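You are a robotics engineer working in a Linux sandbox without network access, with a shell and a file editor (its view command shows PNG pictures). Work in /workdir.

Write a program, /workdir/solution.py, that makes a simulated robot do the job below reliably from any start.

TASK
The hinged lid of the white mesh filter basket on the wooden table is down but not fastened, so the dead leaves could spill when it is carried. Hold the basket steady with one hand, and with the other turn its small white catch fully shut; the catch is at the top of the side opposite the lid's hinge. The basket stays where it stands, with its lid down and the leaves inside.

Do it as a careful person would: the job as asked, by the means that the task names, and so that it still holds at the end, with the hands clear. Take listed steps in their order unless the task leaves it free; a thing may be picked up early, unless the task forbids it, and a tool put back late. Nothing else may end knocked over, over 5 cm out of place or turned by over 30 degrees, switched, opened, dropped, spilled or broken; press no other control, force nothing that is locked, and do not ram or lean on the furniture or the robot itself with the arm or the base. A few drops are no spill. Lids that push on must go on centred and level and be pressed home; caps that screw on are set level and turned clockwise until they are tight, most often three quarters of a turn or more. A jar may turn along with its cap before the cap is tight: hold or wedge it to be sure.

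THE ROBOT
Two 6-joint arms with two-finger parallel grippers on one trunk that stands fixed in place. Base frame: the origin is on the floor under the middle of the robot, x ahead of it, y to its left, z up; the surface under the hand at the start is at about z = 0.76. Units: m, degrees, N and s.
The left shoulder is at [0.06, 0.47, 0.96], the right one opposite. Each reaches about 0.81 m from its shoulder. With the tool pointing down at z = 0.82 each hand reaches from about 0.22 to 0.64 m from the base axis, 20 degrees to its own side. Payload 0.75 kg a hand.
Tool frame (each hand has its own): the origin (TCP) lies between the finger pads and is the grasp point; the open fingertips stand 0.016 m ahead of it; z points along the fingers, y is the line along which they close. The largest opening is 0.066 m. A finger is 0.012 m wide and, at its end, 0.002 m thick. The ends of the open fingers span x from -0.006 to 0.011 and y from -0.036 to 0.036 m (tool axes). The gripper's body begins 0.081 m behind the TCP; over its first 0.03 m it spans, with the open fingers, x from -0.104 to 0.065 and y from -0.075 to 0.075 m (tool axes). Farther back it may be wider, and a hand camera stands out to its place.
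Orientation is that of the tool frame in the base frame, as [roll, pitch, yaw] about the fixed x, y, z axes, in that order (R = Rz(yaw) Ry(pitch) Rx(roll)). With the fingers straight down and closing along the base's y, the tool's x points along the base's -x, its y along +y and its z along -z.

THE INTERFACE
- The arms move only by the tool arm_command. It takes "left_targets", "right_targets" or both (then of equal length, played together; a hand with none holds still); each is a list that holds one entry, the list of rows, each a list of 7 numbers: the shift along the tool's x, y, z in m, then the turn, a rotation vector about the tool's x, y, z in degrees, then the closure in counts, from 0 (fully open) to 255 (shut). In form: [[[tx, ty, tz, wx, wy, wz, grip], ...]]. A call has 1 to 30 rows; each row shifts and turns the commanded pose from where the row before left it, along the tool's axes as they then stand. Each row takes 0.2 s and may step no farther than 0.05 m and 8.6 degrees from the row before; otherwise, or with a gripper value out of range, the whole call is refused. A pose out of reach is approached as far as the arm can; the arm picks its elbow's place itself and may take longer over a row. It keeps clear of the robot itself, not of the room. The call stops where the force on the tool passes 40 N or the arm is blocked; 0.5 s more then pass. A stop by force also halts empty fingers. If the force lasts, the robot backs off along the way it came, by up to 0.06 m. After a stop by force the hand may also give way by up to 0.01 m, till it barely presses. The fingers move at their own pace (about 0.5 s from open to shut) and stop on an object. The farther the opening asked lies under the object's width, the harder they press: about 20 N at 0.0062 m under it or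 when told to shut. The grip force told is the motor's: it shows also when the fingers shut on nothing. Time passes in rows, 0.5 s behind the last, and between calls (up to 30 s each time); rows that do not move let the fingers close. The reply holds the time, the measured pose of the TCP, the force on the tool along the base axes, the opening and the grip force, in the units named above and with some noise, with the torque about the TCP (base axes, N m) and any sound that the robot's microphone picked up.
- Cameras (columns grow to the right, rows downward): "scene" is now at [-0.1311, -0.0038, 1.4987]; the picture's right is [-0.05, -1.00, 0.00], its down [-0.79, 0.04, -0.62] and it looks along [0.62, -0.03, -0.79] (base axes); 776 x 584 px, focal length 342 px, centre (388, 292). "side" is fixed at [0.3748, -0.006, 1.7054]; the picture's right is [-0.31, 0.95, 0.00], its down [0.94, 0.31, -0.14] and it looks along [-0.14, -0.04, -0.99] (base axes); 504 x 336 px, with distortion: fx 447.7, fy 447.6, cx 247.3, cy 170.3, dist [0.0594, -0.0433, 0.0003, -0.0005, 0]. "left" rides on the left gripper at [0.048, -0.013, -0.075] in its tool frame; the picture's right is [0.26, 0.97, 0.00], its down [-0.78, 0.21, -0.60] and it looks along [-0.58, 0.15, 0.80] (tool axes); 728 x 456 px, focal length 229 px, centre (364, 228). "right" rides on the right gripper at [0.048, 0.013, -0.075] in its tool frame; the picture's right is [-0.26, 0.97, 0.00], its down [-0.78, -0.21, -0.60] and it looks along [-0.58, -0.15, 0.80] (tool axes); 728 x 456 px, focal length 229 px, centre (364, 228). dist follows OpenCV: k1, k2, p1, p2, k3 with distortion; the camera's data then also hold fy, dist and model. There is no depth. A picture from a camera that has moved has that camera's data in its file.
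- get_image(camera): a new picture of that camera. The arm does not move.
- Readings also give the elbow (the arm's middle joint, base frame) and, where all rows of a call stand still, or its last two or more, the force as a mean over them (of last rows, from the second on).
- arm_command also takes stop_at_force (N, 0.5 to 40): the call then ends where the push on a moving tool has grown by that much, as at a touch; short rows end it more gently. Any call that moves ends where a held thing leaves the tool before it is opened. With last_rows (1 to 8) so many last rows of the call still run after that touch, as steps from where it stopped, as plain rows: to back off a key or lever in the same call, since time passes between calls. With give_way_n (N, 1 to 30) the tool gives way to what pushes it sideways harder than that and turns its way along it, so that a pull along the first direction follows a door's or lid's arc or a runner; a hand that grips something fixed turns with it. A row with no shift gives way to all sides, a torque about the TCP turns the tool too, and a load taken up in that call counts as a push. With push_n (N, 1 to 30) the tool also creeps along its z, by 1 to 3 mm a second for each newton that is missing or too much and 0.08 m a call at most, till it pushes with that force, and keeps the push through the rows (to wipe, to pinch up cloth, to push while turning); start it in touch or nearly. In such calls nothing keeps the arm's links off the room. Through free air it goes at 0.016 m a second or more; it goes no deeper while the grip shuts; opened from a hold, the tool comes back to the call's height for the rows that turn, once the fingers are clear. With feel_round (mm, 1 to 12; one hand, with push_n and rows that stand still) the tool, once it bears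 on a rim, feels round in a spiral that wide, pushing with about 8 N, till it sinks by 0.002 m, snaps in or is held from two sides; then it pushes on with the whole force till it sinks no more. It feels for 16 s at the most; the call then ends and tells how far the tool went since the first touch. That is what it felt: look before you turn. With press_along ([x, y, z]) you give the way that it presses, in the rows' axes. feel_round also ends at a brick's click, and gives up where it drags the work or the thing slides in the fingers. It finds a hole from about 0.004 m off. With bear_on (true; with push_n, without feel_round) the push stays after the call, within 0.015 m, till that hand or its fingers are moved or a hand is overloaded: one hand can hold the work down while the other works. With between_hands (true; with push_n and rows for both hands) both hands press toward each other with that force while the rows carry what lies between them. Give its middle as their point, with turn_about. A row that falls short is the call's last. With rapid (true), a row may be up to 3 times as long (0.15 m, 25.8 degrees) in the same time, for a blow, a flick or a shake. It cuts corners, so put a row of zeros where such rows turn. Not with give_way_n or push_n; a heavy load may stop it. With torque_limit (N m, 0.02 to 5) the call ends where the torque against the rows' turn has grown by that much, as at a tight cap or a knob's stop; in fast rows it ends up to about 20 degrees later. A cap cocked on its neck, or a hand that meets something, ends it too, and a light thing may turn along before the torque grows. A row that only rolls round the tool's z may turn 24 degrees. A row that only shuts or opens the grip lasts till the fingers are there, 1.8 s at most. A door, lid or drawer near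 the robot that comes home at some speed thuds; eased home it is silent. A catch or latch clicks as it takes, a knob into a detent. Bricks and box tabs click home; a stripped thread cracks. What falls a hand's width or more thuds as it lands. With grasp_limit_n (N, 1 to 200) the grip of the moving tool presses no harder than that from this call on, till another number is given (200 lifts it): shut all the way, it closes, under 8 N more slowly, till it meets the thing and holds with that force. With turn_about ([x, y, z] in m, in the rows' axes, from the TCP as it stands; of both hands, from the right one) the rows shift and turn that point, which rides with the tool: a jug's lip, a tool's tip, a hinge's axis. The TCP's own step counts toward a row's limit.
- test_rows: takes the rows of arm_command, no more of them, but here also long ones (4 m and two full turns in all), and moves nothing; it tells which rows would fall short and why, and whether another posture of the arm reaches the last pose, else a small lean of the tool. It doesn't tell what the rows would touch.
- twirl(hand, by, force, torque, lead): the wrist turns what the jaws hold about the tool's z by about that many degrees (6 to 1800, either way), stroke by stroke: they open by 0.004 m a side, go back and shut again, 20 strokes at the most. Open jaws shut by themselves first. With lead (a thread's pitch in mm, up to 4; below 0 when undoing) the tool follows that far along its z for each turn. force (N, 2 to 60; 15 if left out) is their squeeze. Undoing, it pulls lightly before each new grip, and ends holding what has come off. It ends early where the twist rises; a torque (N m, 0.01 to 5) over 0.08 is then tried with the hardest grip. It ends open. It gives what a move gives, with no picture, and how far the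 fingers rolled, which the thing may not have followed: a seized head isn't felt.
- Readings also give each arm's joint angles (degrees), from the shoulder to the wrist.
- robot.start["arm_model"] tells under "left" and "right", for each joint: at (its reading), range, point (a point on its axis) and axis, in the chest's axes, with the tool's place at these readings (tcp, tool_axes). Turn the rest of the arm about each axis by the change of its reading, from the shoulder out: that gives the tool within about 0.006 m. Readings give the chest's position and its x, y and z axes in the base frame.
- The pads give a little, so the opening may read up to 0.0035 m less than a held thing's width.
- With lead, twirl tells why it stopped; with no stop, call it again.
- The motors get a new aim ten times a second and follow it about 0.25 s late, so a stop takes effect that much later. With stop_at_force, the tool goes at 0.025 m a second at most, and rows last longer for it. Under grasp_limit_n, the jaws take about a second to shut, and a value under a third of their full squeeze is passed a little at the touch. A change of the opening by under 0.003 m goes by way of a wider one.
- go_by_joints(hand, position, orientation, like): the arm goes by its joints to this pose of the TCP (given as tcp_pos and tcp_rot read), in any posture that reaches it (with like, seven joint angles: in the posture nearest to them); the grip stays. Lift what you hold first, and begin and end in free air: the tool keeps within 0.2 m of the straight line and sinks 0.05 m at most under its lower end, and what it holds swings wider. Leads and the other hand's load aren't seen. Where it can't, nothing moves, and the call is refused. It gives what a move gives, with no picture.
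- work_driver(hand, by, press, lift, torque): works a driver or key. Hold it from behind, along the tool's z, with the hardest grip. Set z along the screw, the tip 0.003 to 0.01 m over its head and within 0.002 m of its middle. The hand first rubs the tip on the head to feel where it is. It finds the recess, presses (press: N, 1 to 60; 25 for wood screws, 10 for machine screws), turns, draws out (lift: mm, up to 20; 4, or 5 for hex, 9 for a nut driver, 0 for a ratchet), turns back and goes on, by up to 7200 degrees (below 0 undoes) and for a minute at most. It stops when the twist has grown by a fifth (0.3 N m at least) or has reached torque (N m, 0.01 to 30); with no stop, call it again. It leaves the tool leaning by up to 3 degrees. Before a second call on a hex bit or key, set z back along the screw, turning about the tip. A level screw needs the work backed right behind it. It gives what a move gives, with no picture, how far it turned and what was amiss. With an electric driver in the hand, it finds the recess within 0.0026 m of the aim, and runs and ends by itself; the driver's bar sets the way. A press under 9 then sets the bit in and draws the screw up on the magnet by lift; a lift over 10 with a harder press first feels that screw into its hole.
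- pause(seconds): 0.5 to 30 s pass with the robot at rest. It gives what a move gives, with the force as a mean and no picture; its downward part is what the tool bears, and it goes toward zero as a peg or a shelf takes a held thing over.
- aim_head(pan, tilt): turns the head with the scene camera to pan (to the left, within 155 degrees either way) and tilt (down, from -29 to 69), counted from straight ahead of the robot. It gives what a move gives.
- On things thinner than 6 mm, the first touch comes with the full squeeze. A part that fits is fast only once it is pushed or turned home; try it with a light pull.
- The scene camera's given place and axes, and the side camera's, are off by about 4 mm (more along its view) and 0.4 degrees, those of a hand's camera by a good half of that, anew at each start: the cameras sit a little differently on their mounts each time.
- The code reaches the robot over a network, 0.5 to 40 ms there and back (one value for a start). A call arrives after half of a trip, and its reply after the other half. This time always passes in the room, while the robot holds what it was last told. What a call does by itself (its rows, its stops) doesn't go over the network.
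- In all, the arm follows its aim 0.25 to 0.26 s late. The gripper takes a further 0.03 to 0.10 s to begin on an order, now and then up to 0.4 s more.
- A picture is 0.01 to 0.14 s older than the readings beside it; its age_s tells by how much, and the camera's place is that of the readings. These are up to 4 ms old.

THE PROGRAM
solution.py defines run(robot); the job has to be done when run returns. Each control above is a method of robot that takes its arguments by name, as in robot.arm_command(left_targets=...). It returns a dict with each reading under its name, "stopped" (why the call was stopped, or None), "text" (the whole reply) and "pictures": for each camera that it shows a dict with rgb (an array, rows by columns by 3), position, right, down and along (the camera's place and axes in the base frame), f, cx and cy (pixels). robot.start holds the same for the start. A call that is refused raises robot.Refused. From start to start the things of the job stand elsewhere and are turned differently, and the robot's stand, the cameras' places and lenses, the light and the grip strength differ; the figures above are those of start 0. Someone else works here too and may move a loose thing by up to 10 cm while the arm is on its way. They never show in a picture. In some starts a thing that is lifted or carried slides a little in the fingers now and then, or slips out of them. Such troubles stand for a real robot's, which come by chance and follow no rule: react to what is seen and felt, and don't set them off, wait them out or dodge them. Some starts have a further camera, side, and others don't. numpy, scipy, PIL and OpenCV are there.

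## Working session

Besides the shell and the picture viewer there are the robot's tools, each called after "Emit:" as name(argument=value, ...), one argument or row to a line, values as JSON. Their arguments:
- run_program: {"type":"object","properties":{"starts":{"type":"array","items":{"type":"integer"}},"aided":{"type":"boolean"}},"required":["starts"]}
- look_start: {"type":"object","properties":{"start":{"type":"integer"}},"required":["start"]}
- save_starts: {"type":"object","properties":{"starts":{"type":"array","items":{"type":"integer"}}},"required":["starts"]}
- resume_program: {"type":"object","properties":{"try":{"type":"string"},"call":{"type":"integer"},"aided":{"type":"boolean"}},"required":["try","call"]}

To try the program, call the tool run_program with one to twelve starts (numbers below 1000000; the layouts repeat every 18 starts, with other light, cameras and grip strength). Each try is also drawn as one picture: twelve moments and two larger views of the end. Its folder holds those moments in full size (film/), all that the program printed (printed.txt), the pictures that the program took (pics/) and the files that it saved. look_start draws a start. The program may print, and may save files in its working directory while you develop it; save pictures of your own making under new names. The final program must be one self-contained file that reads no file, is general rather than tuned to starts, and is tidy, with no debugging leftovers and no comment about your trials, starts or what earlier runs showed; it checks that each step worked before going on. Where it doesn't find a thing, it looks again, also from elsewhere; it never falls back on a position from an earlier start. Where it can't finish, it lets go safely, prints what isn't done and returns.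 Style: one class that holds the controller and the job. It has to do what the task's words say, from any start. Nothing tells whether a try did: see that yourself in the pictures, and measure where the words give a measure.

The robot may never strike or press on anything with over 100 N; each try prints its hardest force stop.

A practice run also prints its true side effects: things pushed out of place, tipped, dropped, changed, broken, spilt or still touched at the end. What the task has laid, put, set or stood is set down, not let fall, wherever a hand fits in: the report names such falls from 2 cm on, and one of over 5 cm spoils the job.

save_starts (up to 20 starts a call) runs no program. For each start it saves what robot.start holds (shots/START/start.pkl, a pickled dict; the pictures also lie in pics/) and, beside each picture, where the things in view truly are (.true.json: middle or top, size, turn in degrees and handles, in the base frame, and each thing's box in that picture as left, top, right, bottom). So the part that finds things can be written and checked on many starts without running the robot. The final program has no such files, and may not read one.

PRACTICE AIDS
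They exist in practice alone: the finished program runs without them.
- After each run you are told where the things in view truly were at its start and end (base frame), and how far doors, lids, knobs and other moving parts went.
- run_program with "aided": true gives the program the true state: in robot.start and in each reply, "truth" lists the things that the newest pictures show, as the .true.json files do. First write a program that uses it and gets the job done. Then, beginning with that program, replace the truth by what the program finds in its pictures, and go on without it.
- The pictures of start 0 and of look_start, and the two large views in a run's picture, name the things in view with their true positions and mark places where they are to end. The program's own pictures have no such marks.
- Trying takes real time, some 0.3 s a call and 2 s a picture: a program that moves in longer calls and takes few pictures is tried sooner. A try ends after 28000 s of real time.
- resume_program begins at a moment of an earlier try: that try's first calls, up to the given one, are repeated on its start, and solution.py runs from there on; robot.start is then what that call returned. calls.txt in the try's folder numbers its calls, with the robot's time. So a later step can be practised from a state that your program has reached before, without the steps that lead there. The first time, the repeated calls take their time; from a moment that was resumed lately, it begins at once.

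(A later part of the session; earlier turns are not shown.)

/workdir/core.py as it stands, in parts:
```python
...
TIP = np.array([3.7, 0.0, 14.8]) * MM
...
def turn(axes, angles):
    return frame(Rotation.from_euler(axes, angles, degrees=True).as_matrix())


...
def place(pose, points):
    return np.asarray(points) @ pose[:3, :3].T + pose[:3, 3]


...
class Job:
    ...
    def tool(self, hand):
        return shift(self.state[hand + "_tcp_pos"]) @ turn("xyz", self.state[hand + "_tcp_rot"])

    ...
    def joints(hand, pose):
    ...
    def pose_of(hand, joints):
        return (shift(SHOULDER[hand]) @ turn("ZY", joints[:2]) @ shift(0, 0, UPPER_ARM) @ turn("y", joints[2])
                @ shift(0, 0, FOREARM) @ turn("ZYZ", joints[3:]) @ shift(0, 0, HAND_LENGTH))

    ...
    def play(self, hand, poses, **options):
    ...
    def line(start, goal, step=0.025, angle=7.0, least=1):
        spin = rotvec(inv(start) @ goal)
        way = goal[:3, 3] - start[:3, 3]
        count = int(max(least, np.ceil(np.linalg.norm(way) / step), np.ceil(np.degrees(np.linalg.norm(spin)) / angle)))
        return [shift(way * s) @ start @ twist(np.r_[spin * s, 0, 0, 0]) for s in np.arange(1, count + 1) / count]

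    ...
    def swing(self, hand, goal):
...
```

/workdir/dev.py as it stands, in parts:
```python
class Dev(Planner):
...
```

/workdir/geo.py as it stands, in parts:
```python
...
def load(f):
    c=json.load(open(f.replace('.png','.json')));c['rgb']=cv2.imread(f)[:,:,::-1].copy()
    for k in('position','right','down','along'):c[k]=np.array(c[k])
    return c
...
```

View /workdir/v/b.png

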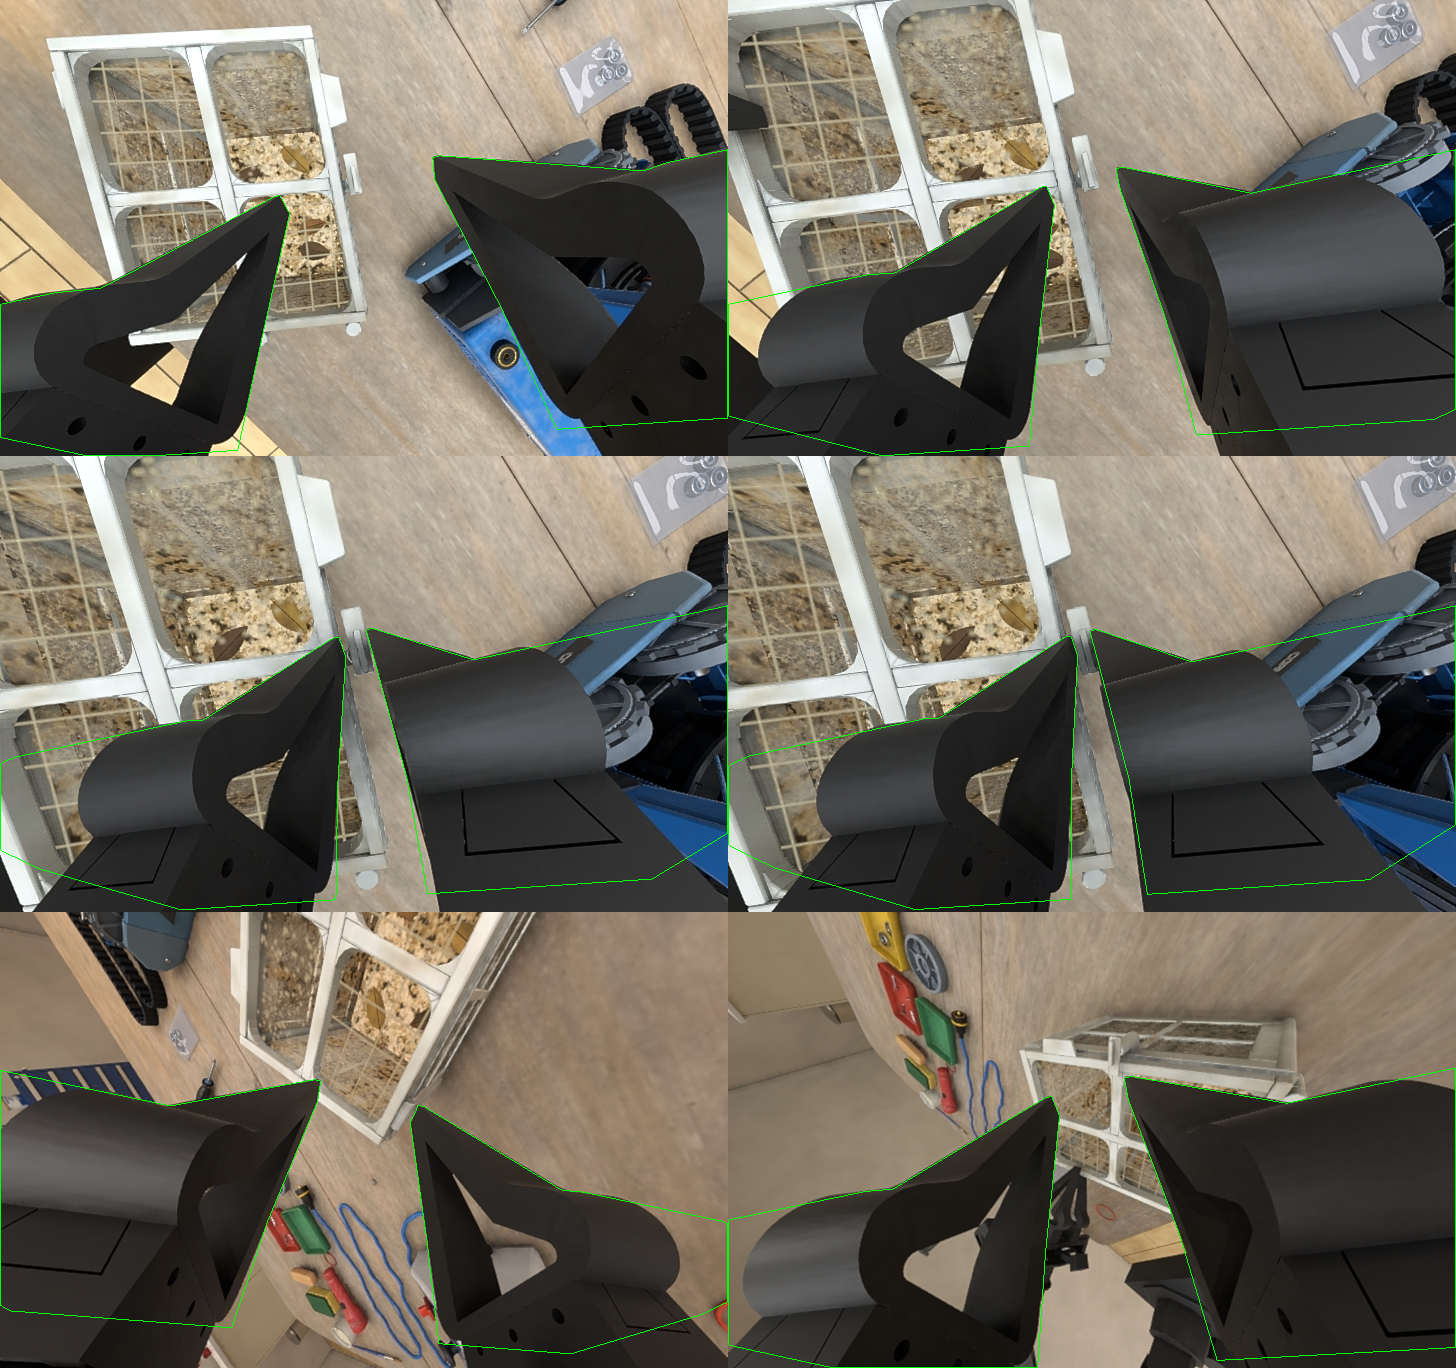

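```bash
cd /workdir && python3 - <<'E'
import pickle,numpy as np,glob,json
np.set_printoptions(precision=2,suppress=True,linewidth=220,formatter={'float':lambda x:'%5.2f'%x})
for f in sorted(glob.glob('runs/007*/log.pkl')):
    L=np.array(pickle.load(open(f,'rb')));now,want,order,after=L.transpose(1,0,2)
    for side in(1,-1):
        s=f[5:17]+(' R' if side>0 else ' L')
        for j in range(6):
            mv=(after-now)[:,j];lag=(order-after)[:,j];h=now[:,0]*side>0
            for d in(1,-1):
                k=h&(mv*d>0.25)
                s+=' %5.2f±%.2f'%(np.median(lag[k]),lag[k].std()) if k.sum() else '           '
            s+=' |'
        print(s)
for i in range(18):
    T={}
    for f in glob.glob(f'shots/{i}/pics/*.true.json'):
        for o in json.load(open(f))['things']:T[o['name']]=o
    print(i,T['filter basket']['centre'][:2],[(n,T[n]['centre'],T[n].get('size')) for n in('pool cleaner','cleaner hood','control box','spray bottle') if n in T])
E
```

```text
007_start1/l R                       |  0.65±0.00            |  0.05±0.33 -0.10±0.30 |  0.37±0.06  0.50±0.10 |  0.02±0.22 -0.30±0.24 | -0.16±0.11 -0.21±0.11 |
007_start1/l L  0.02±0.05 -0.15±0.01 |  0.54±0.15 -2.06±0.12 |  0.34±0.28 -0.10±0.19 |  0.05±0.09 -0.05±0.09 | -0.27±0.18 -0.20±0.28 |  0.21±0.14  0.02±0.18 |
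007_start11/ R  0.06±0.00 -0.06±0.00 |  0.65±0.23 -1.69±0.07 |  0.37±0.25 -0.15±0.18 |  0.12±0.05  0.14±0.06 | -0.14±0.21 -0.35±0.21 | -0.21±0.09 -0.12±0.16 |
007_start11/ L  0.01±0.00            |  0.63±0.17            |  0.25±0.31 -0.57±0.40 |             0.12±0.23 |  0.02±0.19 -0.07±0.27 |  0.07±0.11  0.16±0.08 |
007_start13/ R  0.07±0.00 -0.09±0.00 |  0.70±0.08            |  0.16±0.12 -0.37±0.04 | -0.14±0.08 -0.18±0.09 | -0.04±0.07 -0.25±0.25 | -0.00±0.04  0.12±0.14 |
007_start13/ L  0.08±0.03 -0.20±0.01 |  0.73±0.18 -1.66±0.20 |  0.36±0.20 -0.23±0.23 | -0.08±0.25  0.05±0.22 | -0.07±0.23 -0.35±0.28 | -0.13±0.13 -0.10±0.18 |
007_start15/ R  0.15±0.09 -0.18±0.00 |  0.27±0.29 -2.25±0.86 |  0.67±0.39  0.01±0.32 | -0.54±0.20 -0.38±0.21 | -0.27±0.31 -0.34±0.30 |  0.13±0.20  0.10±0.21 |
007_start15/ L                       |  0.57±0.09            |  0.51±0.05 -0.43±0.07 |  0.20±0.08  0.28±0.27 | -0.06±0.10 -0.17±0.12 | -0.05±0.31 -0.04±0.00 |
007_start4/l R  0.20±0.00            |  0.69±0.09            |  0.07±0.13 -0.50±0.26 | -0.82±0.17 -0.58±0.15 | -0.06±0.24 -0.33±0.20 |  0.30±0.19  0.49±0.27 |
007_start4/l L            -0.03±0.05 |  0.37±0.20 -2.07±0.16 |  0.54±0.46 -0.13±0.30 | -0.16±0.08 -0.02±0.07 |  0.08±0.28 -0.22±0.31 |  0.07±0.16 -0.02±0.15 |
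007_start8/l R  0.13±0.10 -0.13±0.11 |  0.64±0.20 -1.33±0.77 |  0.58±0.31 -0.11±0.25 | -0.06±0.42 -0.17±0.37 | -0.09±0.33 -0.41±0.25 | -0.11±0.33 -0.16±0.48 |
007_start8/l L -0.08±0.00 -0.15±0.09 |  0.75±0.10            |  0.28±0.10 -0.28±0.20 |  0.27±0.17  0.63±0.38 | -0.23±0.19 -0.34±0.13 | -0.53±0.15 -0.12±0.24 |
0 [0.363, -0.034] [('control box', [0.59, 0.45, 0.843], [0.23, 0.17, 0.165])]
1 [0.382, 0.118] []
2 [0.435, -0.089] [('cleaner hood', [0.66, -0.495, 0.998], None)]
3 [0.425, -0.065] [('control box', [0.59, 0.45, 0.843], [0.23, 0.17, 0.165])]
4 [0.491, -0.04] []
5 [0.403, -0.012] []
6 [0.492, -0.025] []
7 [0.489, 0.044] [('control box', [0.59, 0.5, 0.843], [0.23, 0.17, 0.165])]
8 [0.485, 0.045] []
9 [0.422, 0.043] []
10 [0.421, -0.043] []
11 [0.439, -0.068] [('cleaner hood', [0.66, -0.395, 0.998], None)]
12 [0.47, -0.04] []
13 [0.471, -0.142] [('cleaner hood', [0.66, -0.495, 0.998], None)]
14 [0.429, 0.12] []
15 [0.484, -0.004] []
16 [0.546, 0.008] [('cleaner hood', [0.66, -0.395, 0.998], None)]
17 [0.424, 0.043] [('cleaner hood', [0.71, -0.345, 0.998], None)]
```

View /workdir/runs/007_start15/film.png

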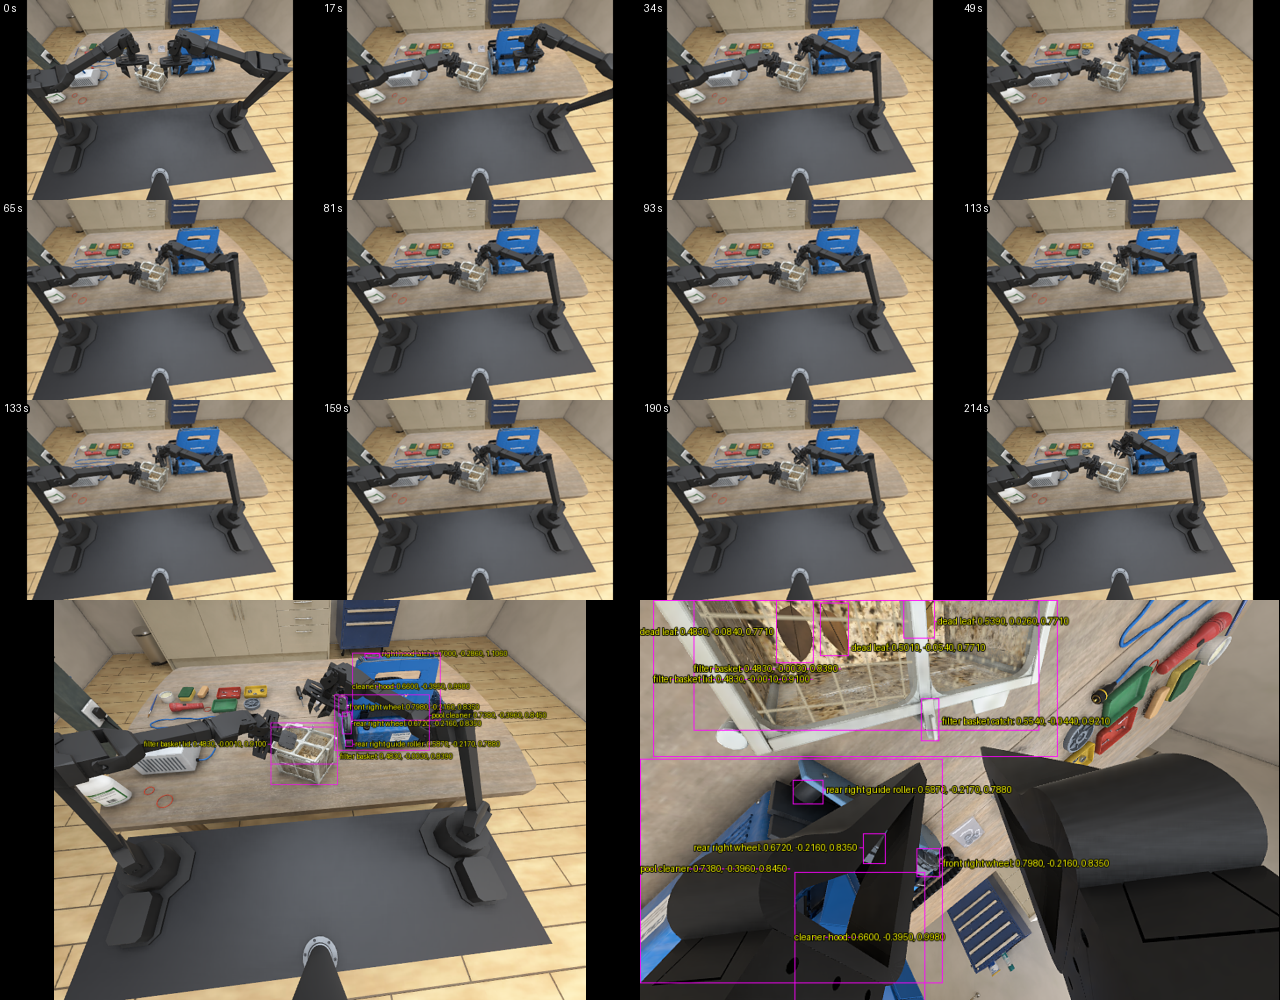

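```bash
cd /workdir && python3 - <<'E'
import pickle,numpy as np,glob,cv2
im=np.full((1000,1600,3),255,np.uint8)
cols=[(0,0,255),(0,150,0),(255,0,0),(0,150,200),(200,0,200),(0,0,0)]
for c,f in zip(cols,sorted(glob.glob('runs/007*/log.pkl'))):
    L=np.array(pickle.load(open(f,'rb')));now,want,order,after=L.transpose(1,0,2)
    for k,j in enumerate((0,1,2,4)):
        ox,oy=400+800*(k%2),250+500*(k//2);s=(250,100,150,150)[k]
        cv2.line(im,(ox-390,oy),(ox+390,oy),(180,)*3);cv2.line(im,(ox,oy-240),(ox,oy+240),(180,)*3);cv2.line(im,(ox-240,oy+240),(ox+240,oy-240),(180,)*3)
        cv2.line(im,(ox+s,oy-9),(ox+s,oy+9),(0,0,0));cv2.putText(im,'j%d'%j,(ox-380,oy-200),0,1,(0,0,0))
        for x,y in zip((order-now)[:,j],(after-now)[:,j]):
            if abs(x*s)<390 and abs(y*s)<245:cv2.circle(im,(int(ox+x*s),int(oy-y*s)),2,c,-1)
cv2.imwrite('v/a.png',im)
E
```

```text
(no output)
```

View /workdir/v/a.png

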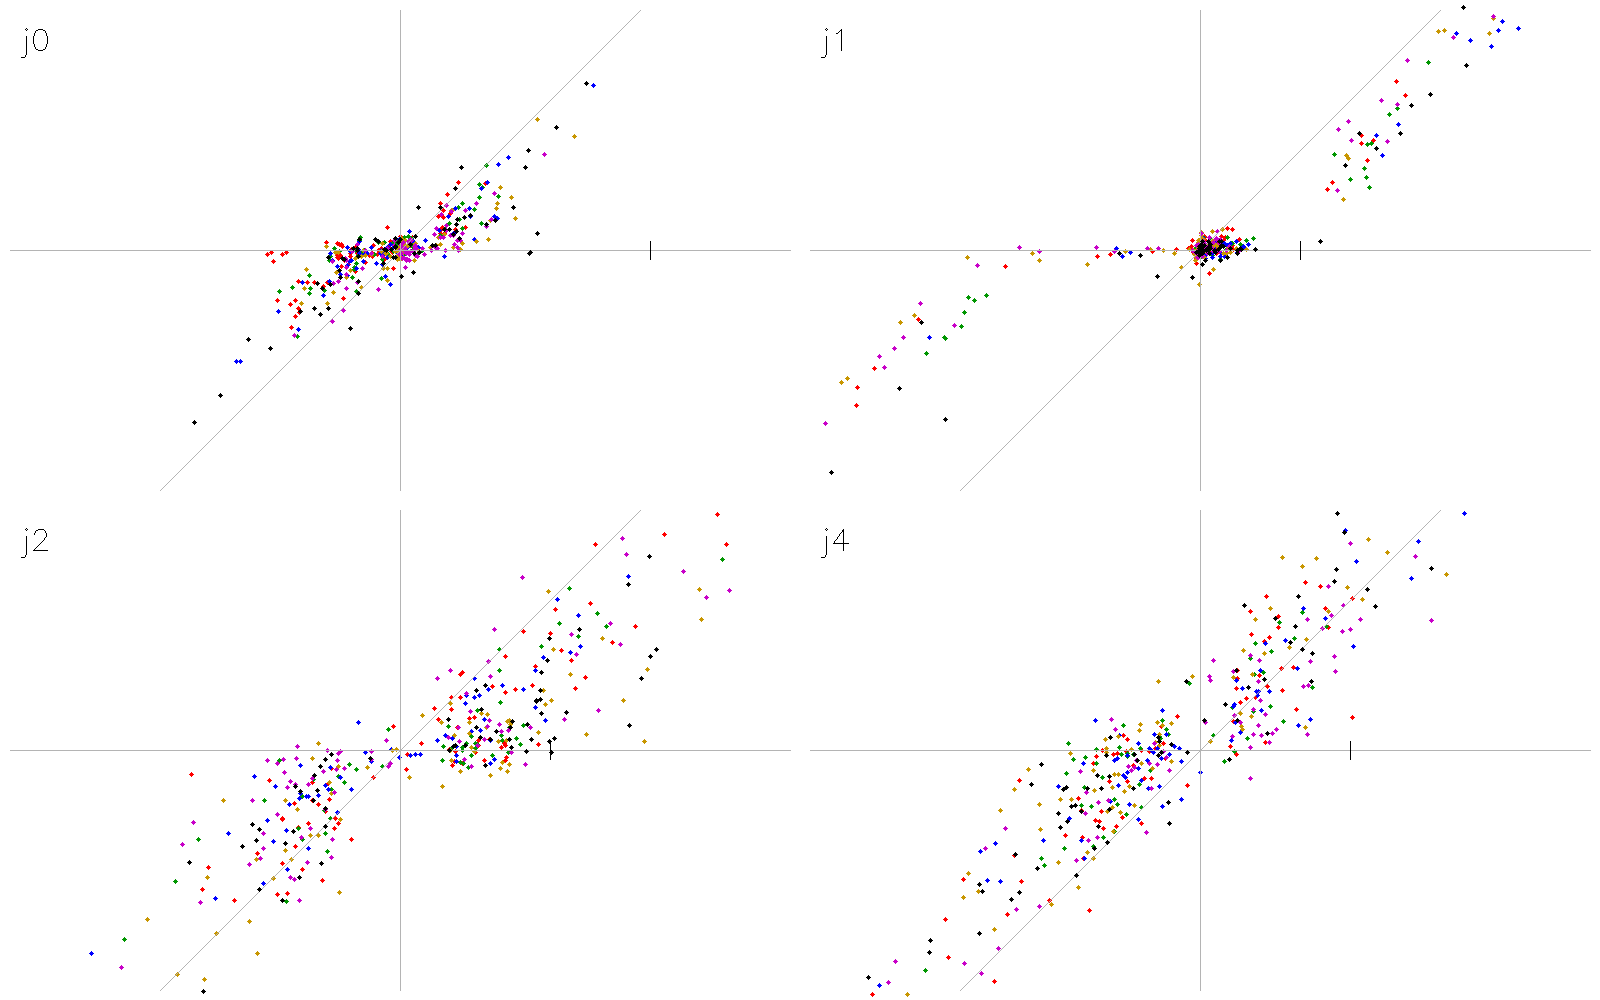

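```bash
cd /workdir && cat > e7.py <<'E'
def run(robot):
    J=Dev(robot);h='right'
    np.set_printoptions(precision=2,suppress=True,linewidth=220,formatter={'float':lambda x:'%5.2f'%x})
    q0=np.array([55.,45,40,0,70,30])
    J.swing(h,J.pose_of(h,q0));print(J.state['text'])
    def rep(tag):
        p=J.tool(h);print(tag,'derived',J.joints(h,p)-q0,'read',J.state[h+'_joint angles'],'tip',place(p,TIP)*1000)
    for k in range(4):
        J.play(h,[J.aim[h]]*3);rep('rest')
    for j in (2,4):
        for d in list(np.arange(0.15,1.1,.15))+list(np.arange(0.9,-1.1,-.15))+list(np.arange(-.9,0.1,.15)):
            J.play(h,[J.pose_of(h,q0+d*np.eye(6)[j])]*2);rep('j%d %5.2f'%(j,d))
E
cat core.py plan.py dev.py e7.py > solution.py
```

```text
(no output)
```

Emit:
run_program(
  starts=[15],
  aided=true,
)

```text
start 15: the program ran to its end; ended at 60 s after 61 calls; force stops 0; side effects: none; picture: runs/008_start15/film.png
truly, at the start (base frame, m): filter basket middle [0.484, -0.004, 0.839], turned -33.0 degrees; filter basket catch middle [0.56, -0.043, 0.921], turned to 0.0 degrees (shut 90.0, open 0.0); filter basket lid middle [0.484, -0.002, 0.91], turned to -0.0 degrees (shut 0.0, open 120.0); dead leaf middle [0.426, -0.044, 0.771], turned -13.0 degrees; dead leaf middle [0.447, -0.016, 0.771], turned -43.0 degrees; dead leaf middle [0.475, 0.044, 0.771], turned 7.0 degrees; dead leaf middle [0.482, -0.083, 0.771], turned -48.0 degrees; dead leaf middle [0.5, -0.054, 0.771], turned -21.0 degrees; dead leaf middle [0.538, 0.026, 0.771], turned -83.0 degrees; rear right guide roller middle [0.587, -0.217, 0.788], turned to -0.0 degrees (shut 0.0, open 360.0)
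truly, at the end (base frame, m): filter basket middle [0.484, -0.004, 0.839], turned -33.0 degrees; filter basket catch middle [0.56, -0.043, 0.921], turned to 0.0 degrees (shut 90.0, open 0.0); filter basket lid middle [0.484, -0.002, 0.91], turned to -0.0 degrees (shut 0.0, open 120.0); dead leaf middle [0.447, -0.016, 0.771], turned -43.0 degrees; dead leaf middle [0.475, 0.044, 0.771], turned 7.0 degrees; dead leaf middle [0.426, -0.044, 0.771], turned -13.0 degrees; dead leaf middle [0.5, -0.054, 0.771], turned -21.0 degrees; dead leaf middle [0.482, -0.083, 0.771], turned -48.0 degrees; dead leaf middle [0.538, 0.026, 0.771], turned -83.0 degrees; rear right guide roller middle [0.587, -0.217, 0.788], turned to -0.0 degrees (shut 0.0, open 360.0); rear right wheel middle [0.672, -0.216, 0.835], turned to -0.0 degrees (shut 0.0, open 360.0); right hood latch middle [0.7, -0.286, 1.106], turned to 0.0 degrees (shut 90.0, open 0.0)
truly, parts that move: filter basket catch turns from 90 (shut) to 0 (open) degrees: 0 at the start, 0 to 0 on the way, 0 at the end; filter basket lid turns from 0 (shut) to 120 (open) degrees: -0 at the start, -0 to -0 on the way, -0 at the end; rear right guide roller turns from 0 (shut) to 360 (open) degrees: -0 at the start, -0 to -0 on the way, -0 at the end; rear right wheel turns from 0 (shut) to 360 (open) degrees: -0 at the start, -0 to -0 on the way, -0 at the end; right hood latch turns from 90 (shut) to 0 (open) degrees: 0 at the start, 0 to 0 on the way, 0 at the end
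[54.9, 34.2, 0.0, 51.1, 0.4, 71.0, 29.7] tip [401.95 23.00 1001.78]
j4  0.60 derived [-0.06  0.26  0.07  0.41  0.87 -0.30] read [54.9, 34.2, 0.0, 51.1, 0.4, 71.0, 29.7] tip [402.05 23.10 1001.98]
j4  0.45 derived [-0.06  0.28 -0.01  0.37  0.92 -0.19] read [54.9, 34.2, 0.0, 51.1, 0.4, 71.0, 29.7] tip [402.16 23.10 1002.18]
j4  0.30 derived [-0.07  0.30 -0.03  0.37  0.93 -0.20] read [54.9, 34.2, 0.0, 51.0, 0.4, 71.0, 29.7] tip [402.26 23.10 1002.18]
j4  0.15 derived [-0.11  0.33 -0.24  0.50  0.36 -0.32] read [54.9, 34.2, 0.0, 50.8, 0.5, 70.5, 29.7] tip [403.75 25.27 1004.12]
j4 -0.00 derived [-0.11  0.35 -0.25  0.50  0.35 -0.33] read [54.9, 34.2, 0.0, 50.9, 0.5, 70.5, 29.7] tip [403.85 25.27 1004.02]
j4 -0.15 derived [-0.11  0.35 -0.25  0.50  0.35 -0.33] read [54.9, 34.2, 0.0, 50.8, 0.5, 70.5, 29.7] tip [403.85 25.27 1004.02]
j4 -0.30 derived [-0.12  0.36 -0.30  0.51  0.38 -0.33] read [54.9, 34.2, 0.0, 50.8, 0.5, 70.5, 29.7] tip [403.95 25.27 1004.12]
j4 -0.45 derived [-0.07  0.40 -0.52  0.33  0.40 -0.18] read [54.9, 34.2, 0.0, 50.7, 0.4, 70.5, 29.7] tip [404.30 25.79 1005.23]
j4 -0.60 derived [-0.06  0.41 -0.67  0.37  0.40 -0.21] read [54.9, 34.2, 0.0, 50.5, 0.4, 70.5, 29.7] tip [404.42 26.22 1006.13]
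j4 -0.75 derived [-0.07  0.49 -0.86  0.38  0.51 -0.22] read [54.9, 34.2, 0.0, 50.5, 0.4, 70.4, 29.7] tip [404.62 26.42 1006.33]
j4 -0.90 derived [-0.07  0.49 -1.08  0.36  0.38 -0.19] read [54.9, 34.2, 0.0, 50.2, 0.4, 70.3, 29.7] tip [405.27 27.29 1008.05]
j4 -1.05 derived [-0.11  0.36 -0.73  0.44 -0.46 -0.28] read [54.9, 34.2, 0.0, 50.3, 0.4, 69.6, 29.7] tip [406.35 28.63 1008.39]
j4 -0.90 derived [-0.10  0.31 -0.58  0.44 -0.56 -0.28] read [54.9, 34.2, 0.0, 50.3, 0.4, 69.6, 29.7] tip [406.25 28.53 1008.09]
j4 -0.75 derived [-0.08  0.38 -0.02  0.40 -0.92 -0.29] read [54.9, 34.2, 0.0, 51.0, 0.4, 69.2, 29.7] tip [406.02 28.27 1004.08]
j4 -0.60 derived [-0.10  0.43 -0.18  0.43 -0.25 -0.29] read [54.9, 34.2, 0.0, 51.0, 0.4, 69.8, 29.7] tip [405.03 26.75 1003.54]
j4 -0.45 derived [-0.08  0.35 -0.06  0.37 -0.37 -0.28] read [54.9, 34.2, 0.0, 51.0, 0.4, 69.8, 29.7] tip [405.05 26.76 1003.75]
j4 -0.30 derived [-0.08  0.35 -0.06  0.37 -0.37 -0.28] read [54.9, 34.2, 0.0, 51.0, 0.4, 69.8, 29.7] tip [405.05 26.76 1003.75]
j4 -0.15 derived [-0.08  0.38 -0.11  0.34  0.00 -0.20] read [54.9, 34.3, 0.0, 51.0, 0.4, 70.1, 29.7] tip [404.50 25.79 1003.23]
j4  0.00 derived [-0.08  0.38 -0.13  0.34  0.02 -0.20] read [54.9, 34.3, 0.0, 50.9, 0.4, 70.1, 29.7] tip [404.50 25.79 1003.33]
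```

```bash
cd /workdir && cat runs/008_start15/printed.txt
```

```text
time: 2.3
left_tcp_pos: [0.2793, 0.0842, 1.0851]
left_tcp_rot: [178.9, -0.7, -179.6]
left_ft_force: [-1.9, 4.0, -1.1]
left_wrist_torque: [0.38, 0.07, 0.06]
left_gripper_width: 0.0661
left_finger_force: 0.1
left_joint angles: [60.4, 19.2, 0.0, 59.1, 0.1, 103.0, 60.7]
left_elbow: [0.1362, 0.3339, 1.2227]
right_tcp_pos: [0.4003, 0.0178, 1.0213]
right_tcp_rot: [167.1, 20.7, -157.7]
right_ft_force: [-15.5, -20.3, -7.1]
right_wrist_torque: [-0.38, 0.19, -0.06]
right_gripper_width: 0.0657
right_finger_force: 0.1
right_joint angles: [55.1, 33.2, 0.0, 52.1, 0.0, 70.6, 30.4]
right_elbow: [0.1828, -0.295, 1.1809]
right joints allow a turn about the tool's z of: [140.0, -200.0]
chest position: [-0.0001, 0.0, 0.9601]
chest axes: [[1.0, 0.0, 0.0], [0.0, 1.0, 0.0], [0.0, 0.0, 1.0]]
head pan, tilt: [-5.9, 58.8]
rest derived [ 0.09 -0.63  0.94  0.05  0.23  0.38] read [55.1, 33.3, 0.0, 51.9, 0.0, 70.4, 30.4] tip [401.10 22.42 1006.41]
rest derived [ 0.09 -0.54  0.76  0.05  0.33  0.37] read [55.1, 33.3, 0.0, 51.9, 0.0, 70.4, 30.4] tip [401.30 22.62 1006.61]
rest derived [ 0.11 -0.55  0.76 -0.01  0.25  0.39] read [55.1, 33.3, 0.0, 51.8, 0.0, 70.4, 30.4] tip [401.42 22.83 1006.81]
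rest derived [ 0.10 -0.51  0.64  0.04  0.28  0.46] read [55.1, 33.3, 0.0, 51.7, 0.0, 70.4, 30.4] tip [401.52 23.15 1007.12]
j2  0.15 derived [ 0.10 -0.47  0.55  0.04  0.33  0.46] read [55.1, 33.4, 0.0, 51.7, 0.0, 70.4, 30.4] tip [401.62 23.25 1007.22]
j2  0.30 derived [ 0.09 -0.44  0.50  0.08  0.26  0.23] read [55.1, 33.4, 0.0, 51.7, 0.0, 70.3, 30.3] tip [401.83 23.56 1007.32]
j2  0.45 derived [ 0.11 -0.43  0.57 -0.02  0.10  0.35] read [55.1, 33.4, 0.0, 51.7, 0.0, 70.1, 30.2] tip [402.16 23.77 1007.02]
j2  0.60 derived [ 0.10 -0.42  0.72 -0.01  0.07  0.27] read [55.1, 33.4, 0.0, 51.9, 0.0, 70.1, 30.2] tip [402.04 23.44 1005.91]
j2  0.75 derived [ 0.10 -0.42  0.77 -0.01  0.03  0.27] read [55.1, 33.4, 0.0, 51.9, 0.0, 70.1, 30.2] tip [402.04 23.44 1005.71]
j2  0.90 derived [ 0.08 -0.41  0.94 -0.00 -0.16  0.25] read [55.1, 33.4, 0.0, 52.1, 0.0, 69.9, 30.2] tip [402.24 23.44 1004.71]
j2  1.05 derived [ 0.09 -0.29  0.79  0.16  0.34  0.31] read [55.1, 33.5, 0.0, 52.1, 0.2, 70.3, 30.2] tip [401.03 22.87 1003.69]
j2  0.90 derived [ 0.09 -0.17  0.78  0.12  0.37  0.35] read [55.1, 33.6, 0.0, 51.9, 0.2, 70.5, 30.2] tip [401.12 22.84 1002.49]
j2  0.75 derived [ 0.09 -0.15  0.63 -0.07  0.52  0.30] read [55.1, 33.7, 0.0, 51.8, 0.0, 70.5, 30.2] tip [401.66 22.40 1003.08]
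j2  0.60 derived [ 0.10 -0.20  0.44 -0.09  0.40  0.34] read [55.1, 33.7, 0.0, 51.5, 0.0, 70.6, 30.2] tip [402.21 23.18 1005.00]
j2  0.45 derived [ 0.06  0.15 -0.35 -0.02  0.93  0.30] read [55.1, 34.0, 0.0, 50.8, 0.0, 71.0, 30.2] tip [402.79 23.77 1005.89]
j2  0.30 derived [ 0.08  0.15 -0.29  0.15  0.63  0.34] read [55.1, 34.0, 0.0, 50.8, 0.2, 70.7, 30.2] tip [402.59 24.94 1005.91]
j2  0.15 derived [ 0.04  0.12 -0.22  0.26  0.54  0.26] read [55.1, 34.0, 0.0, 50.8, 0.2, 70.7, 30.2] tip [402.68 24.97 1005.92]
j2 -0.00 derived [ 0.07  0.08 -0.20  0.18  0.13  0.31] read [55.1, 34.0, 0.0, 50.7, 0.2, 70.3, 30.2] tip [403.45 26.05 1006.84]
j2 -0.15 derived [ 0.06  0.09 -0.18  0.18  0.10  0.30] read [55.0, 34.0, 0.0, 50.8, 0.2, 70.3, 30.2] tip [403.55 26.05 1006.64]
j2 -0.30 derived [ 0.05  0.06 -0.14  0.18  0.08  0.29] read [55.0, 34.0, 0.0, 50.7, 0.2, 70.3, 30.2] tip [403.55 25.95 1006.64]
j2 -0.45 derived [ 0.05  0.19 -1.03  0.22  0.71  0.26] read [55.0, 34.1, 0.0, 50.0, 0.2, 70.8, 30.2] tip [403.77 26.48 1010.35]
j2 -0.60 derived [ 0.03  0.23 -1.12  0.25  0.28  0.23] read [55.0, 34.1, 0.0, 50.0, 0.2, 70.4, 30.2] tip [404.83 27.89 1011.28]
j2 -0.75 derived [ 0.03  0.22 -1.10  0.25  0.26  0.23] read [55.0, 34.1, 0.0, 50.0, 0.2, 70.4, 30.2] tip [404.83 27.89 1011.18]
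j2 -0.90 derived [ 0.00  0.25 -1.39  0.27  0.53  0.20] read [55.0, 34.1, 0.0, 49.7, 0.2, 70.6, 30.2] tip [405.03 27.69 1012.48]
j2 -1.05 derived [ 0.06  0.34 -1.97  0.14  0.93  0.37] read [55.0, 34.1, 0.0, 49.3, 0.2, 70.8, 30.2] tip [405.07 28.10 1014.78]
j2 -0.90 derived [ 0.03  0.33 -1.92  0.25  0.83  0.30] read [55.0, 34.1, 0.0, 49.3, 0.2, 70.8, 30.2] tip [405.15 28.22 1014.69]
j2 -0.75 derived [ 0.03  0.32 -1.87  0.25  0.79  0.30] read [55.0, 34.1, 0.0, 49.4, 0.2, 70.8, 30.2] tip [405.15 28.22 1014.49]
j2 -0.60 derived [ 0.07  0.30 -1.29  0.14  0.28  0.37] read [55.0, 34.1, 0.0, 49.9, 0.2, 70.3, 30.2] tip [405.17 28.30 1011.58]
j2 -0.45 derived [ 0.04  0.25 -0.71  0.16 -0.12  0.27] read [55.0, 34.1, 0.0, 50.4, 0.2, 70.0, 30.2] tip [405.15 27.86 1008.78]
j2 -0.30 derived [ 0.03  0.37 -1.04  0.15  0.80  0.31] read [55.0, 34.1, 0.0, 50.2, 0.2, 70.7, 30.2] tip [404.04 26.12 1008.33]
j2 -0.15 derived [ 0.03  0.33 -0.96  0.10  0.68  0.31] read [55.0, 34.2, 0.0, 50.2, 0.2, 70.7, 30.2] tip [404.27 26.13 1008.44]
j2  0.00 derived [ 0.03  0.33 -0.93  0.10  0.66  0.31] read [55.0, 34.2, 0.0, 50.2, 0.1, 70.7, 30.2] tip [404.27 26.13 1008.34]
j4  0.15 derived [ 0.04  0.29 -0.20  0.06  0.10  0.35] read [55.0, 34.2, 0.0, 50.9, 0.1, 70.2, 30.2] tip [404.15 25.89 1004.63]
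j4  0.30 derived [ 0.01  0.36 -0.31  0.13  0.35  0.26] read [55.0, 34.2, 0.0, 50.9, 0.1, 70.4, 30.2] tip [403.91 25.45 1004.22]
j4  0.45 derived [ 0.01  0.34 -0.24  0.13  0.31  0.25] read [55.0, 34.2, 0.0, 50.9, 0.1, 70.4, 30.2] tip [403.91 25.35 1004.12]
j4  0.60 derived [-0.03  0.29  0.05  0.16  0.29  0.25] read [55.0, 34.2, 0.0, 51.1, 0.1, 70.5, 30.2] tip [403.67 24.51 1002.71]
j4  0.75 derived [-0.02  0.35 -0.08  0.11  0.49  0.30] read [55.0, 34.2, 0.0, 51.1, 0.2, 70.5, 30.2] tip [403.56 24.28 1002.60]
j4  0.90 derived [-0.05  0.32 -0.01  0.45  0.62 -0.25] read [55.0, 34.2, 0.0, 51.1, 0.4, 70.7, 29.7] tip [402.48 24.16 1002.29]
j4  1.05 derived [-0.02  0.34 -0.02  0.34  0.66 -0.19] read [55.0, 34.2, 0.0, 51.1, 0.4, 70.7, 29.7] tip [402.49 24.04 1002.09]
j4  0.90 derived [-0.03  0.31  0.05  0.35  0.62 -0.20] read [54.9, 34.2, 0.0, 51.2, 0.4, 70.7, 29.7] tip [402.49 23.94 1001.99]
j4  0.75 derived [-0.06  0.22  0.18  0.41  0.80 -0.30] read [54.9, 34.2, 0.0, 51.1, 0.4, 71.0, 29.7] tip [401.95 23.00 1001.78]
j4  0.60 derived [-0.06  0.26  0.07  0.41  0.87 -0.30] read [54.9, 34.2, 0.0, 51.1, 0.4, 71.0, 29.7] tip [402.05 23.10 1001.98]
j4  0.45 derived [-0.06  0.28 -0.01  0.37  0.92 -0.19] read [54.9, 34.2, 0.0, 51.1, 0.4, 71.0, 29.7] tip [402.16 23.10 1002.18]
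j4  0.30 derived [-0.07  0.30 -0.03  0.37  0.93 -0.20] read [54.9, 34.2, 0.0, 51.0, 0.4, 71.0, 29.7] tip [402.26 23.10 1002.18]
j4  0.15 derived [-0.11  0.33 -0.24  0.50  0.36 -0.32] read [54.9, 34.2, 0.0, 50.8, 0.5, 70.5, 29.7] tip [403.75 25.27 1004.12]
j4 -0.00 derived [-0.11  0.35 -0.25  0.50  0.35 -0.33] read [54.9, 34.2, 0.0, 50.9, 0.5, 70.5, 29.7] tip [403.85 25.27 1004.02]
j4 -0.15 derived [-0.11  0.35 -0.25  0.50  0.35 -0.33] read [54.9, 34.2, 0.0, 50.8, 0.5, 70.5, 29.7] tip [403.85 25.27 1004.02]
j4 -0.30 derived [-0.12  0.36 -0.30  0.51  0.38 -0.33] read [54.9, 34.2, 0.0, 50.8, 0.5, 70.5, 29.7] tip [403.95 25.27 1004.12]
j4 -0.45 derived [-0.07  0.40 -0.52  0.33  0.40 -0.18] read [54.9, 34.2, 0.0, 50.7, 0.4, 70.5, 29.7] tip [404.30 25.79 1005.23]
j4 -0.60 derived [-0.06  0.41 -0.67  0.37  0.40 -0.21] read [54.9, 34.2, 0.0, 50.5, 0.4, 70.5, 29.7] tip [404.42 26.22 1006.13]
j4 -0.75 derived [-0.07  0.49 -0.86  0.38  0.51 -0.22] read [54.9, 34.2, 0.0, 50.5, 0.4, 70.4, 29.7] tip [404.62 26.42 1006.33]
j4 -0.90 derived [-0.07  0.49 -1.08  0.36  0.38 -0.19] read [54.9, 34.2, 0.0, 50.2, 0.4, 70.3, 29.7] tip [405.27 27.29 1008.05]
j4 -1.05 derived [-0.11  0.36 -0.73  0.44 -0.46 -0.28] read [54.9, 34.2, 0.0, 50.3, 0.4, 69.6, 29.7] tip [406.35 28.63 1008.39]
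j4 -0.90 derived [-0.10  0.31 -0.58  0.44 -0.56 -0.28] read [54.9, 34.2, 0.0, 50.3, 0.4, 69.6, 29.7] tip [406.25 28.53 1008.09]
j4 -0.75 derived [-0.08  0.38 -0.02  0.40 -0.92 -0.29] read [54.9, 34.2, 0.0, 51.0, 0.4, 69.2, 29.7] tip [406.02 28.27 1004.08]
j4 -0.60 derived [-0.10  0.43 -0.18  0.43 -0.25 -0.29] read [54.9, 34.2, 0.0, 51.0, 0.4, 69.8, 29.7] tip [405.03 26.75 1003.54]
j4 -0.45 derived [-0.08  0.35 -0.06  0.37 -0.37 -0.28] read [54.9, 34.2, 0.0, 51.0, 0.4, 69.8, 29.7] tip [405.05 26.76 1003.75]
j4 -0.30 derived [-0.08  0.35 -0.06  0.37 -0.37 -0.28] read [54.9, 34.2, 0.0, 51.0, 0.4, 69.8, 29.7] tip [405.05 26.76 1003.75]
j4 -0.15 derived [-0.08  0.38 -0.11  0.34  0.00 -0.20] read [54.9, 34.3, 0.0, 51.0, 0.4, 70.1, 29.7] tip [404.50 25.79 1003.23]
j4  0.00 derived [-0.08  0.38 -0.13  0.34  0.02 -0.20] read [54.9, 34.3, 0.0, 50.9, 0.4, 70.1, 29.7] tip [404.50 25.79 1003.33]
```

```bash
cd /workdir && cat > e7.py <<'E'
def run(robot):
    J=Dev(robot);h='right'
    np.set_printoptions(precision=2,suppress=True,linewidth=220,formatter={'float':lambda x:'%5.2f'%x})
    q0=np.array([55.,45,35,0,70,30])
    J.swing(h,J.pose_of(h,q0))
    def rep(tag):
        p=J.tool(h);print(tag,'derived',J.joints(h,p)-q0,'read',J.state[h+'_joint angles'],'tip',place(p,TIP)*1000,J.state[h+'_ft_force'])
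    for k in range(2):
        J.play(h,[J.aim[h]]*3);rep('rest')
    for mode in 'wiggle','joints':
      for j in (2,4):
        for d in list(np.arange(0.2,1.1,.2))+list(np.arange(0.8,-1.1,-.2))+list(np.arange(-.8,0.1,.2)):
            p=J.pose_of(h,q0+d*np.eye(6)[j])
            if mode=='wiggle':J.play(h,[p@turn('z',4),p,p])
            else:J.state=robot.go_by_joints(hand=h,position=p[:3,3].tolist(),orientation=Rotation.from_matrix(p[:3,:3]).as_euler('xyz',degrees=True).tolist())
            rep(mode+' j%d %5.2f'%(j,d))
    print(J.state['text'])
E
cat core.py plan.py dev.py e7.py > solution.py
```

```text
(no output)
```

Emit:
run_program(
  starts=[15],
  aided=true,
)

```text
start 15: the program crashed; ended at 4 s after 4 calls; force stops 1, the hardest at 40 N; side effects: none; picture: runs/009_start15/film.png
truly, at the start (base frame, m): filter basket middle [0.484, -0.004, 0.839], turned -33.0 degrees; filter basket catch middle [0.56, -0.043, 0.921], turned to 0.0 degrees (shut 90.0, open 0.0); filter basket lid middle [0.484, -0.002, 0.91], turned to -0.0 degrees (shut 0.0, open 120.0); dead leaf middle [0.426, -0.044, 0.771], turned -13.0 degrees; dead leaf middle [0.447, -0.016, 0.771], turned -43.0 degrees; dead leaf middle [0.475, 0.044, 0.771], turned 7.0 degrees; dead leaf middle [0.482, -0.083, 0.771], turned -48.0 degrees; dead leaf middle [0.5, -0.054, 0.771], turned -21.0 degrees; dead leaf middle [0.538, 0.026, 0.771], turned -83.0 degrees; rear right guide roller middle [0.587, -0.217, 0.788], turned to -0.0 degrees (shut 0.0, open 360.0)
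truly, at the end (base frame, m): filter basket middle [0.484, -0.004, 0.839], turned -33.0 degrees; filter basket catch middle [0.56, -0.043, 0.921], turned to 0.0 degrees (shut 90.0, open 0.0); filter basket lid middle [0.484, -0.002, 0.91], turned to -0.0 degrees (shut 0.0, open 120.0); dead leaf middle [0.426, -0.044, 0.771], turned -13.0 degrees; dead leaf middle [0.447, -0.016, 0.771], turned -43.0 degrees; dead leaf middle [0.482, -0.083, 0.771], turned -48.0 degrees; dead leaf middle [0.475, 0.044, 0.771], turned 7.0 degrees; dead leaf middle [0.5, -0.054, 0.771], turned -21.0 degrees; dead leaf middle [0.538, 0.026, 0.771], turned -83.0 degrees; rear right guide roller middle [0.587, -0.217, 0.788], turned to -0.0 degrees (shut 0.0, open 360.0); rear right wheel middle [0.672, -0.216, 0.835], turned to -0.0 degrees (shut 0.0, open 360.0); right hood latch middle [0.7, -0.286, 1.106], turned to 0.0 degrees (shut 90.0, open 0.0)
truly, parts that move: filter basket catch turns from 90 (shut) to 0 (open) degrees: 0 at the start, 0 to 0 on the way, 0 at the end; filter basket lid turns from 0 (shut) to 120 (open) degrees: -0 at the start, -0 to -0 on the way, -0 at the end; rear right guide roller turns from 0 (shut) to 360 (open) degrees: -0 at the start, -0 to -0 on the way, -0 at the end; right hood latch turns from 90 (shut) to 0 (open) degrees: 0 at the start, 0 to 0 on the way, 0 at the end; rear right wheel turns from 0 (shut) to 360 (open) degrees: -0 at the start, -0 to -0 on the way, -0 at the end
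rest derived [ 0.66 -10.00 11.99 -0.75 12.33 10.20] read [55.7, 23.9, 0.0, 58.1, -0.7, 82.5, 40.2] tip [358.11 -34.30 1044.86] [15.1, 19.0, 6.6]
rest derived [ 0.71 -9.99 11.97 -0.84 12.41 10.26] read [55.7, 23.8, 0.0, 58.1, -0.8, 82.5, 40.2] tip [357.92 -34.43 1044.85] [14.9, 19.0, 6.1]
Traceback (most recent call last):
  File "solution.py", line 459, in run
    if mode=='wiggle':J.play(h,[p@turn('z',4),p,p])
                      ~~~~~~^^^^^^^^^^^^^^^^^^^^^^^
  File "solution.py", line 121, in play
    self.state = self.robot.arm_command(**{hand + "_targets": [rows]}, **options)
                 ~~~~~~~~~~~~~~~~~~~~~~^^^^^^^^^^^^^^^^^^^^^^^^^^^^^^^^^^^^^^^^^^
Refused: row 1 steps farther than a row can; nothing moved
```

```bash
cd /workdir && cut -c1-190 runs/009_start15/printed.txt | head -90
```

```text
rest derived [ 0.66 -10.00 11.99 -0.75 12.33 10.20] read [55.7, 23.9, 0.0, 58.1, -0.7, 82.5, 40.2] tip [358.11 -34.30 1044.86] [15.1, 19.0, 6.6]
rest derived [ 0.71 -9.99 11.97 -0.84 12.41 10.26] read [55.7, 23.8, 0.0, 58.1, -0.8, 82.5, 40.2] tip [357.92 -34.43 1044.85] [14.9, 19.0, 6.1]
Traceback (most recent call last):
  File "solution.py", line 459, in run
    if mode=='wiggle':J.play(h,[p@turn('z',4),p,p])
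                      ~~~~~~^^^^^^^^^^^^^^^^^^^^^^^
  File "solution.py", line 121, in play
    self.state = self.robot.arm_command(**{hand + "_targets": [rows]}, **options)
                 ~~~~~~~~~~~~~~~~~~~~~~^^^^^^^^^^^^^^^^^^^^^^^^^^^^^^^^^^^^^^^^^^
Refused: row 1 steps farther than a row can; nothing moved
```

View /workdir/runs/009_start15/film.png

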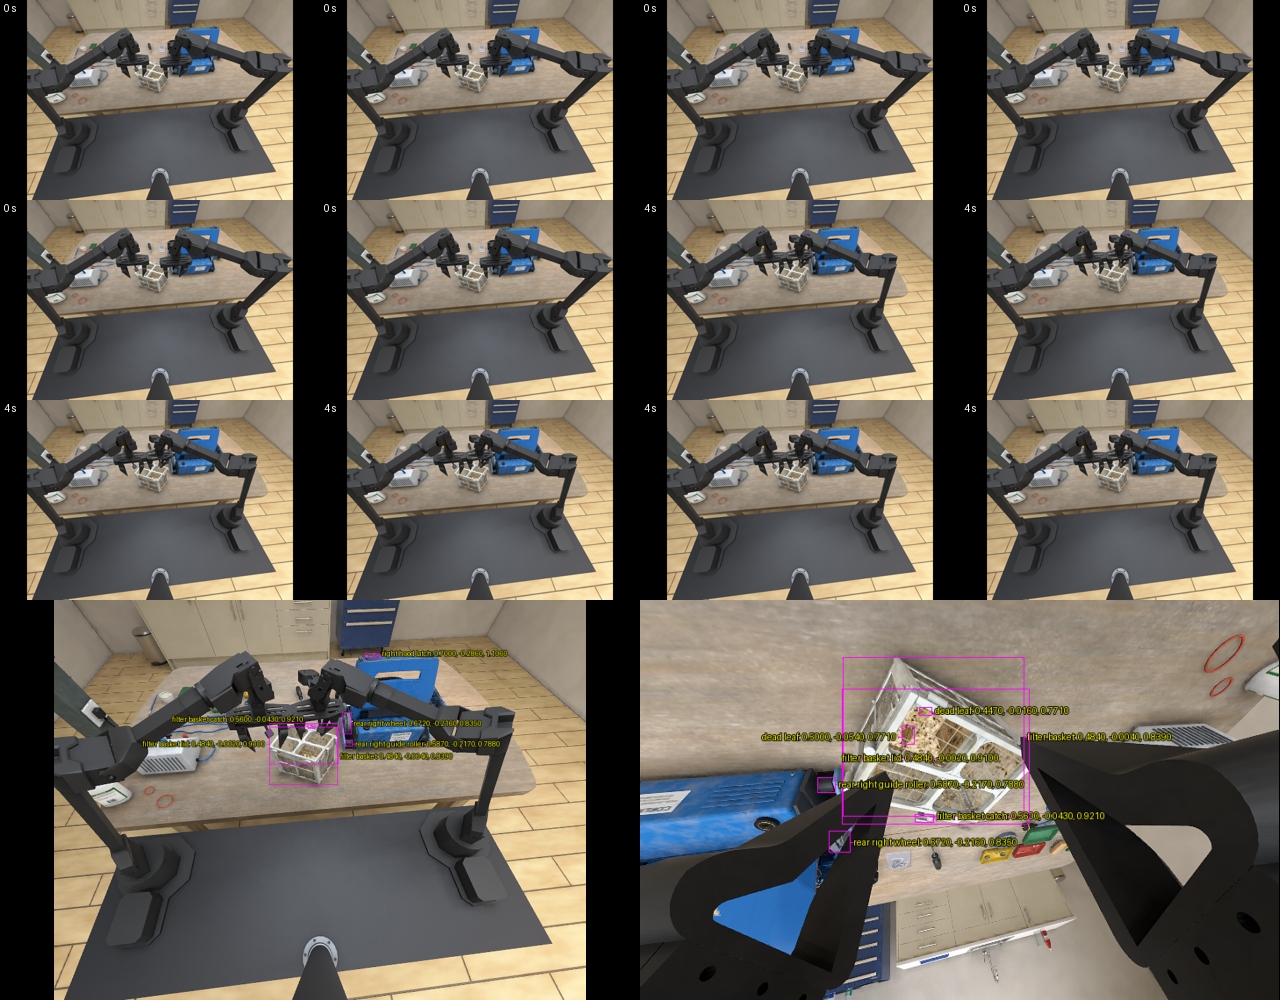

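```bash
cd /workdir && sed -i "s|    J.swing(h,J.pose_of(h,q0))|    J.move('left',shift(0.3,0.3,1.08)@turn('y',180));print(J.swing(h,J.pose_of(h,q0)),J.state['stopped'],J.state['right_ft_force'])\n    if J.state['stopped']:J.swing(h,J.pose_of(h,q0));print(J.state['stopped'])|" e7.py && cat core.py plan.py dev.py e7.py > solution.py
```

```text
(no output)
```

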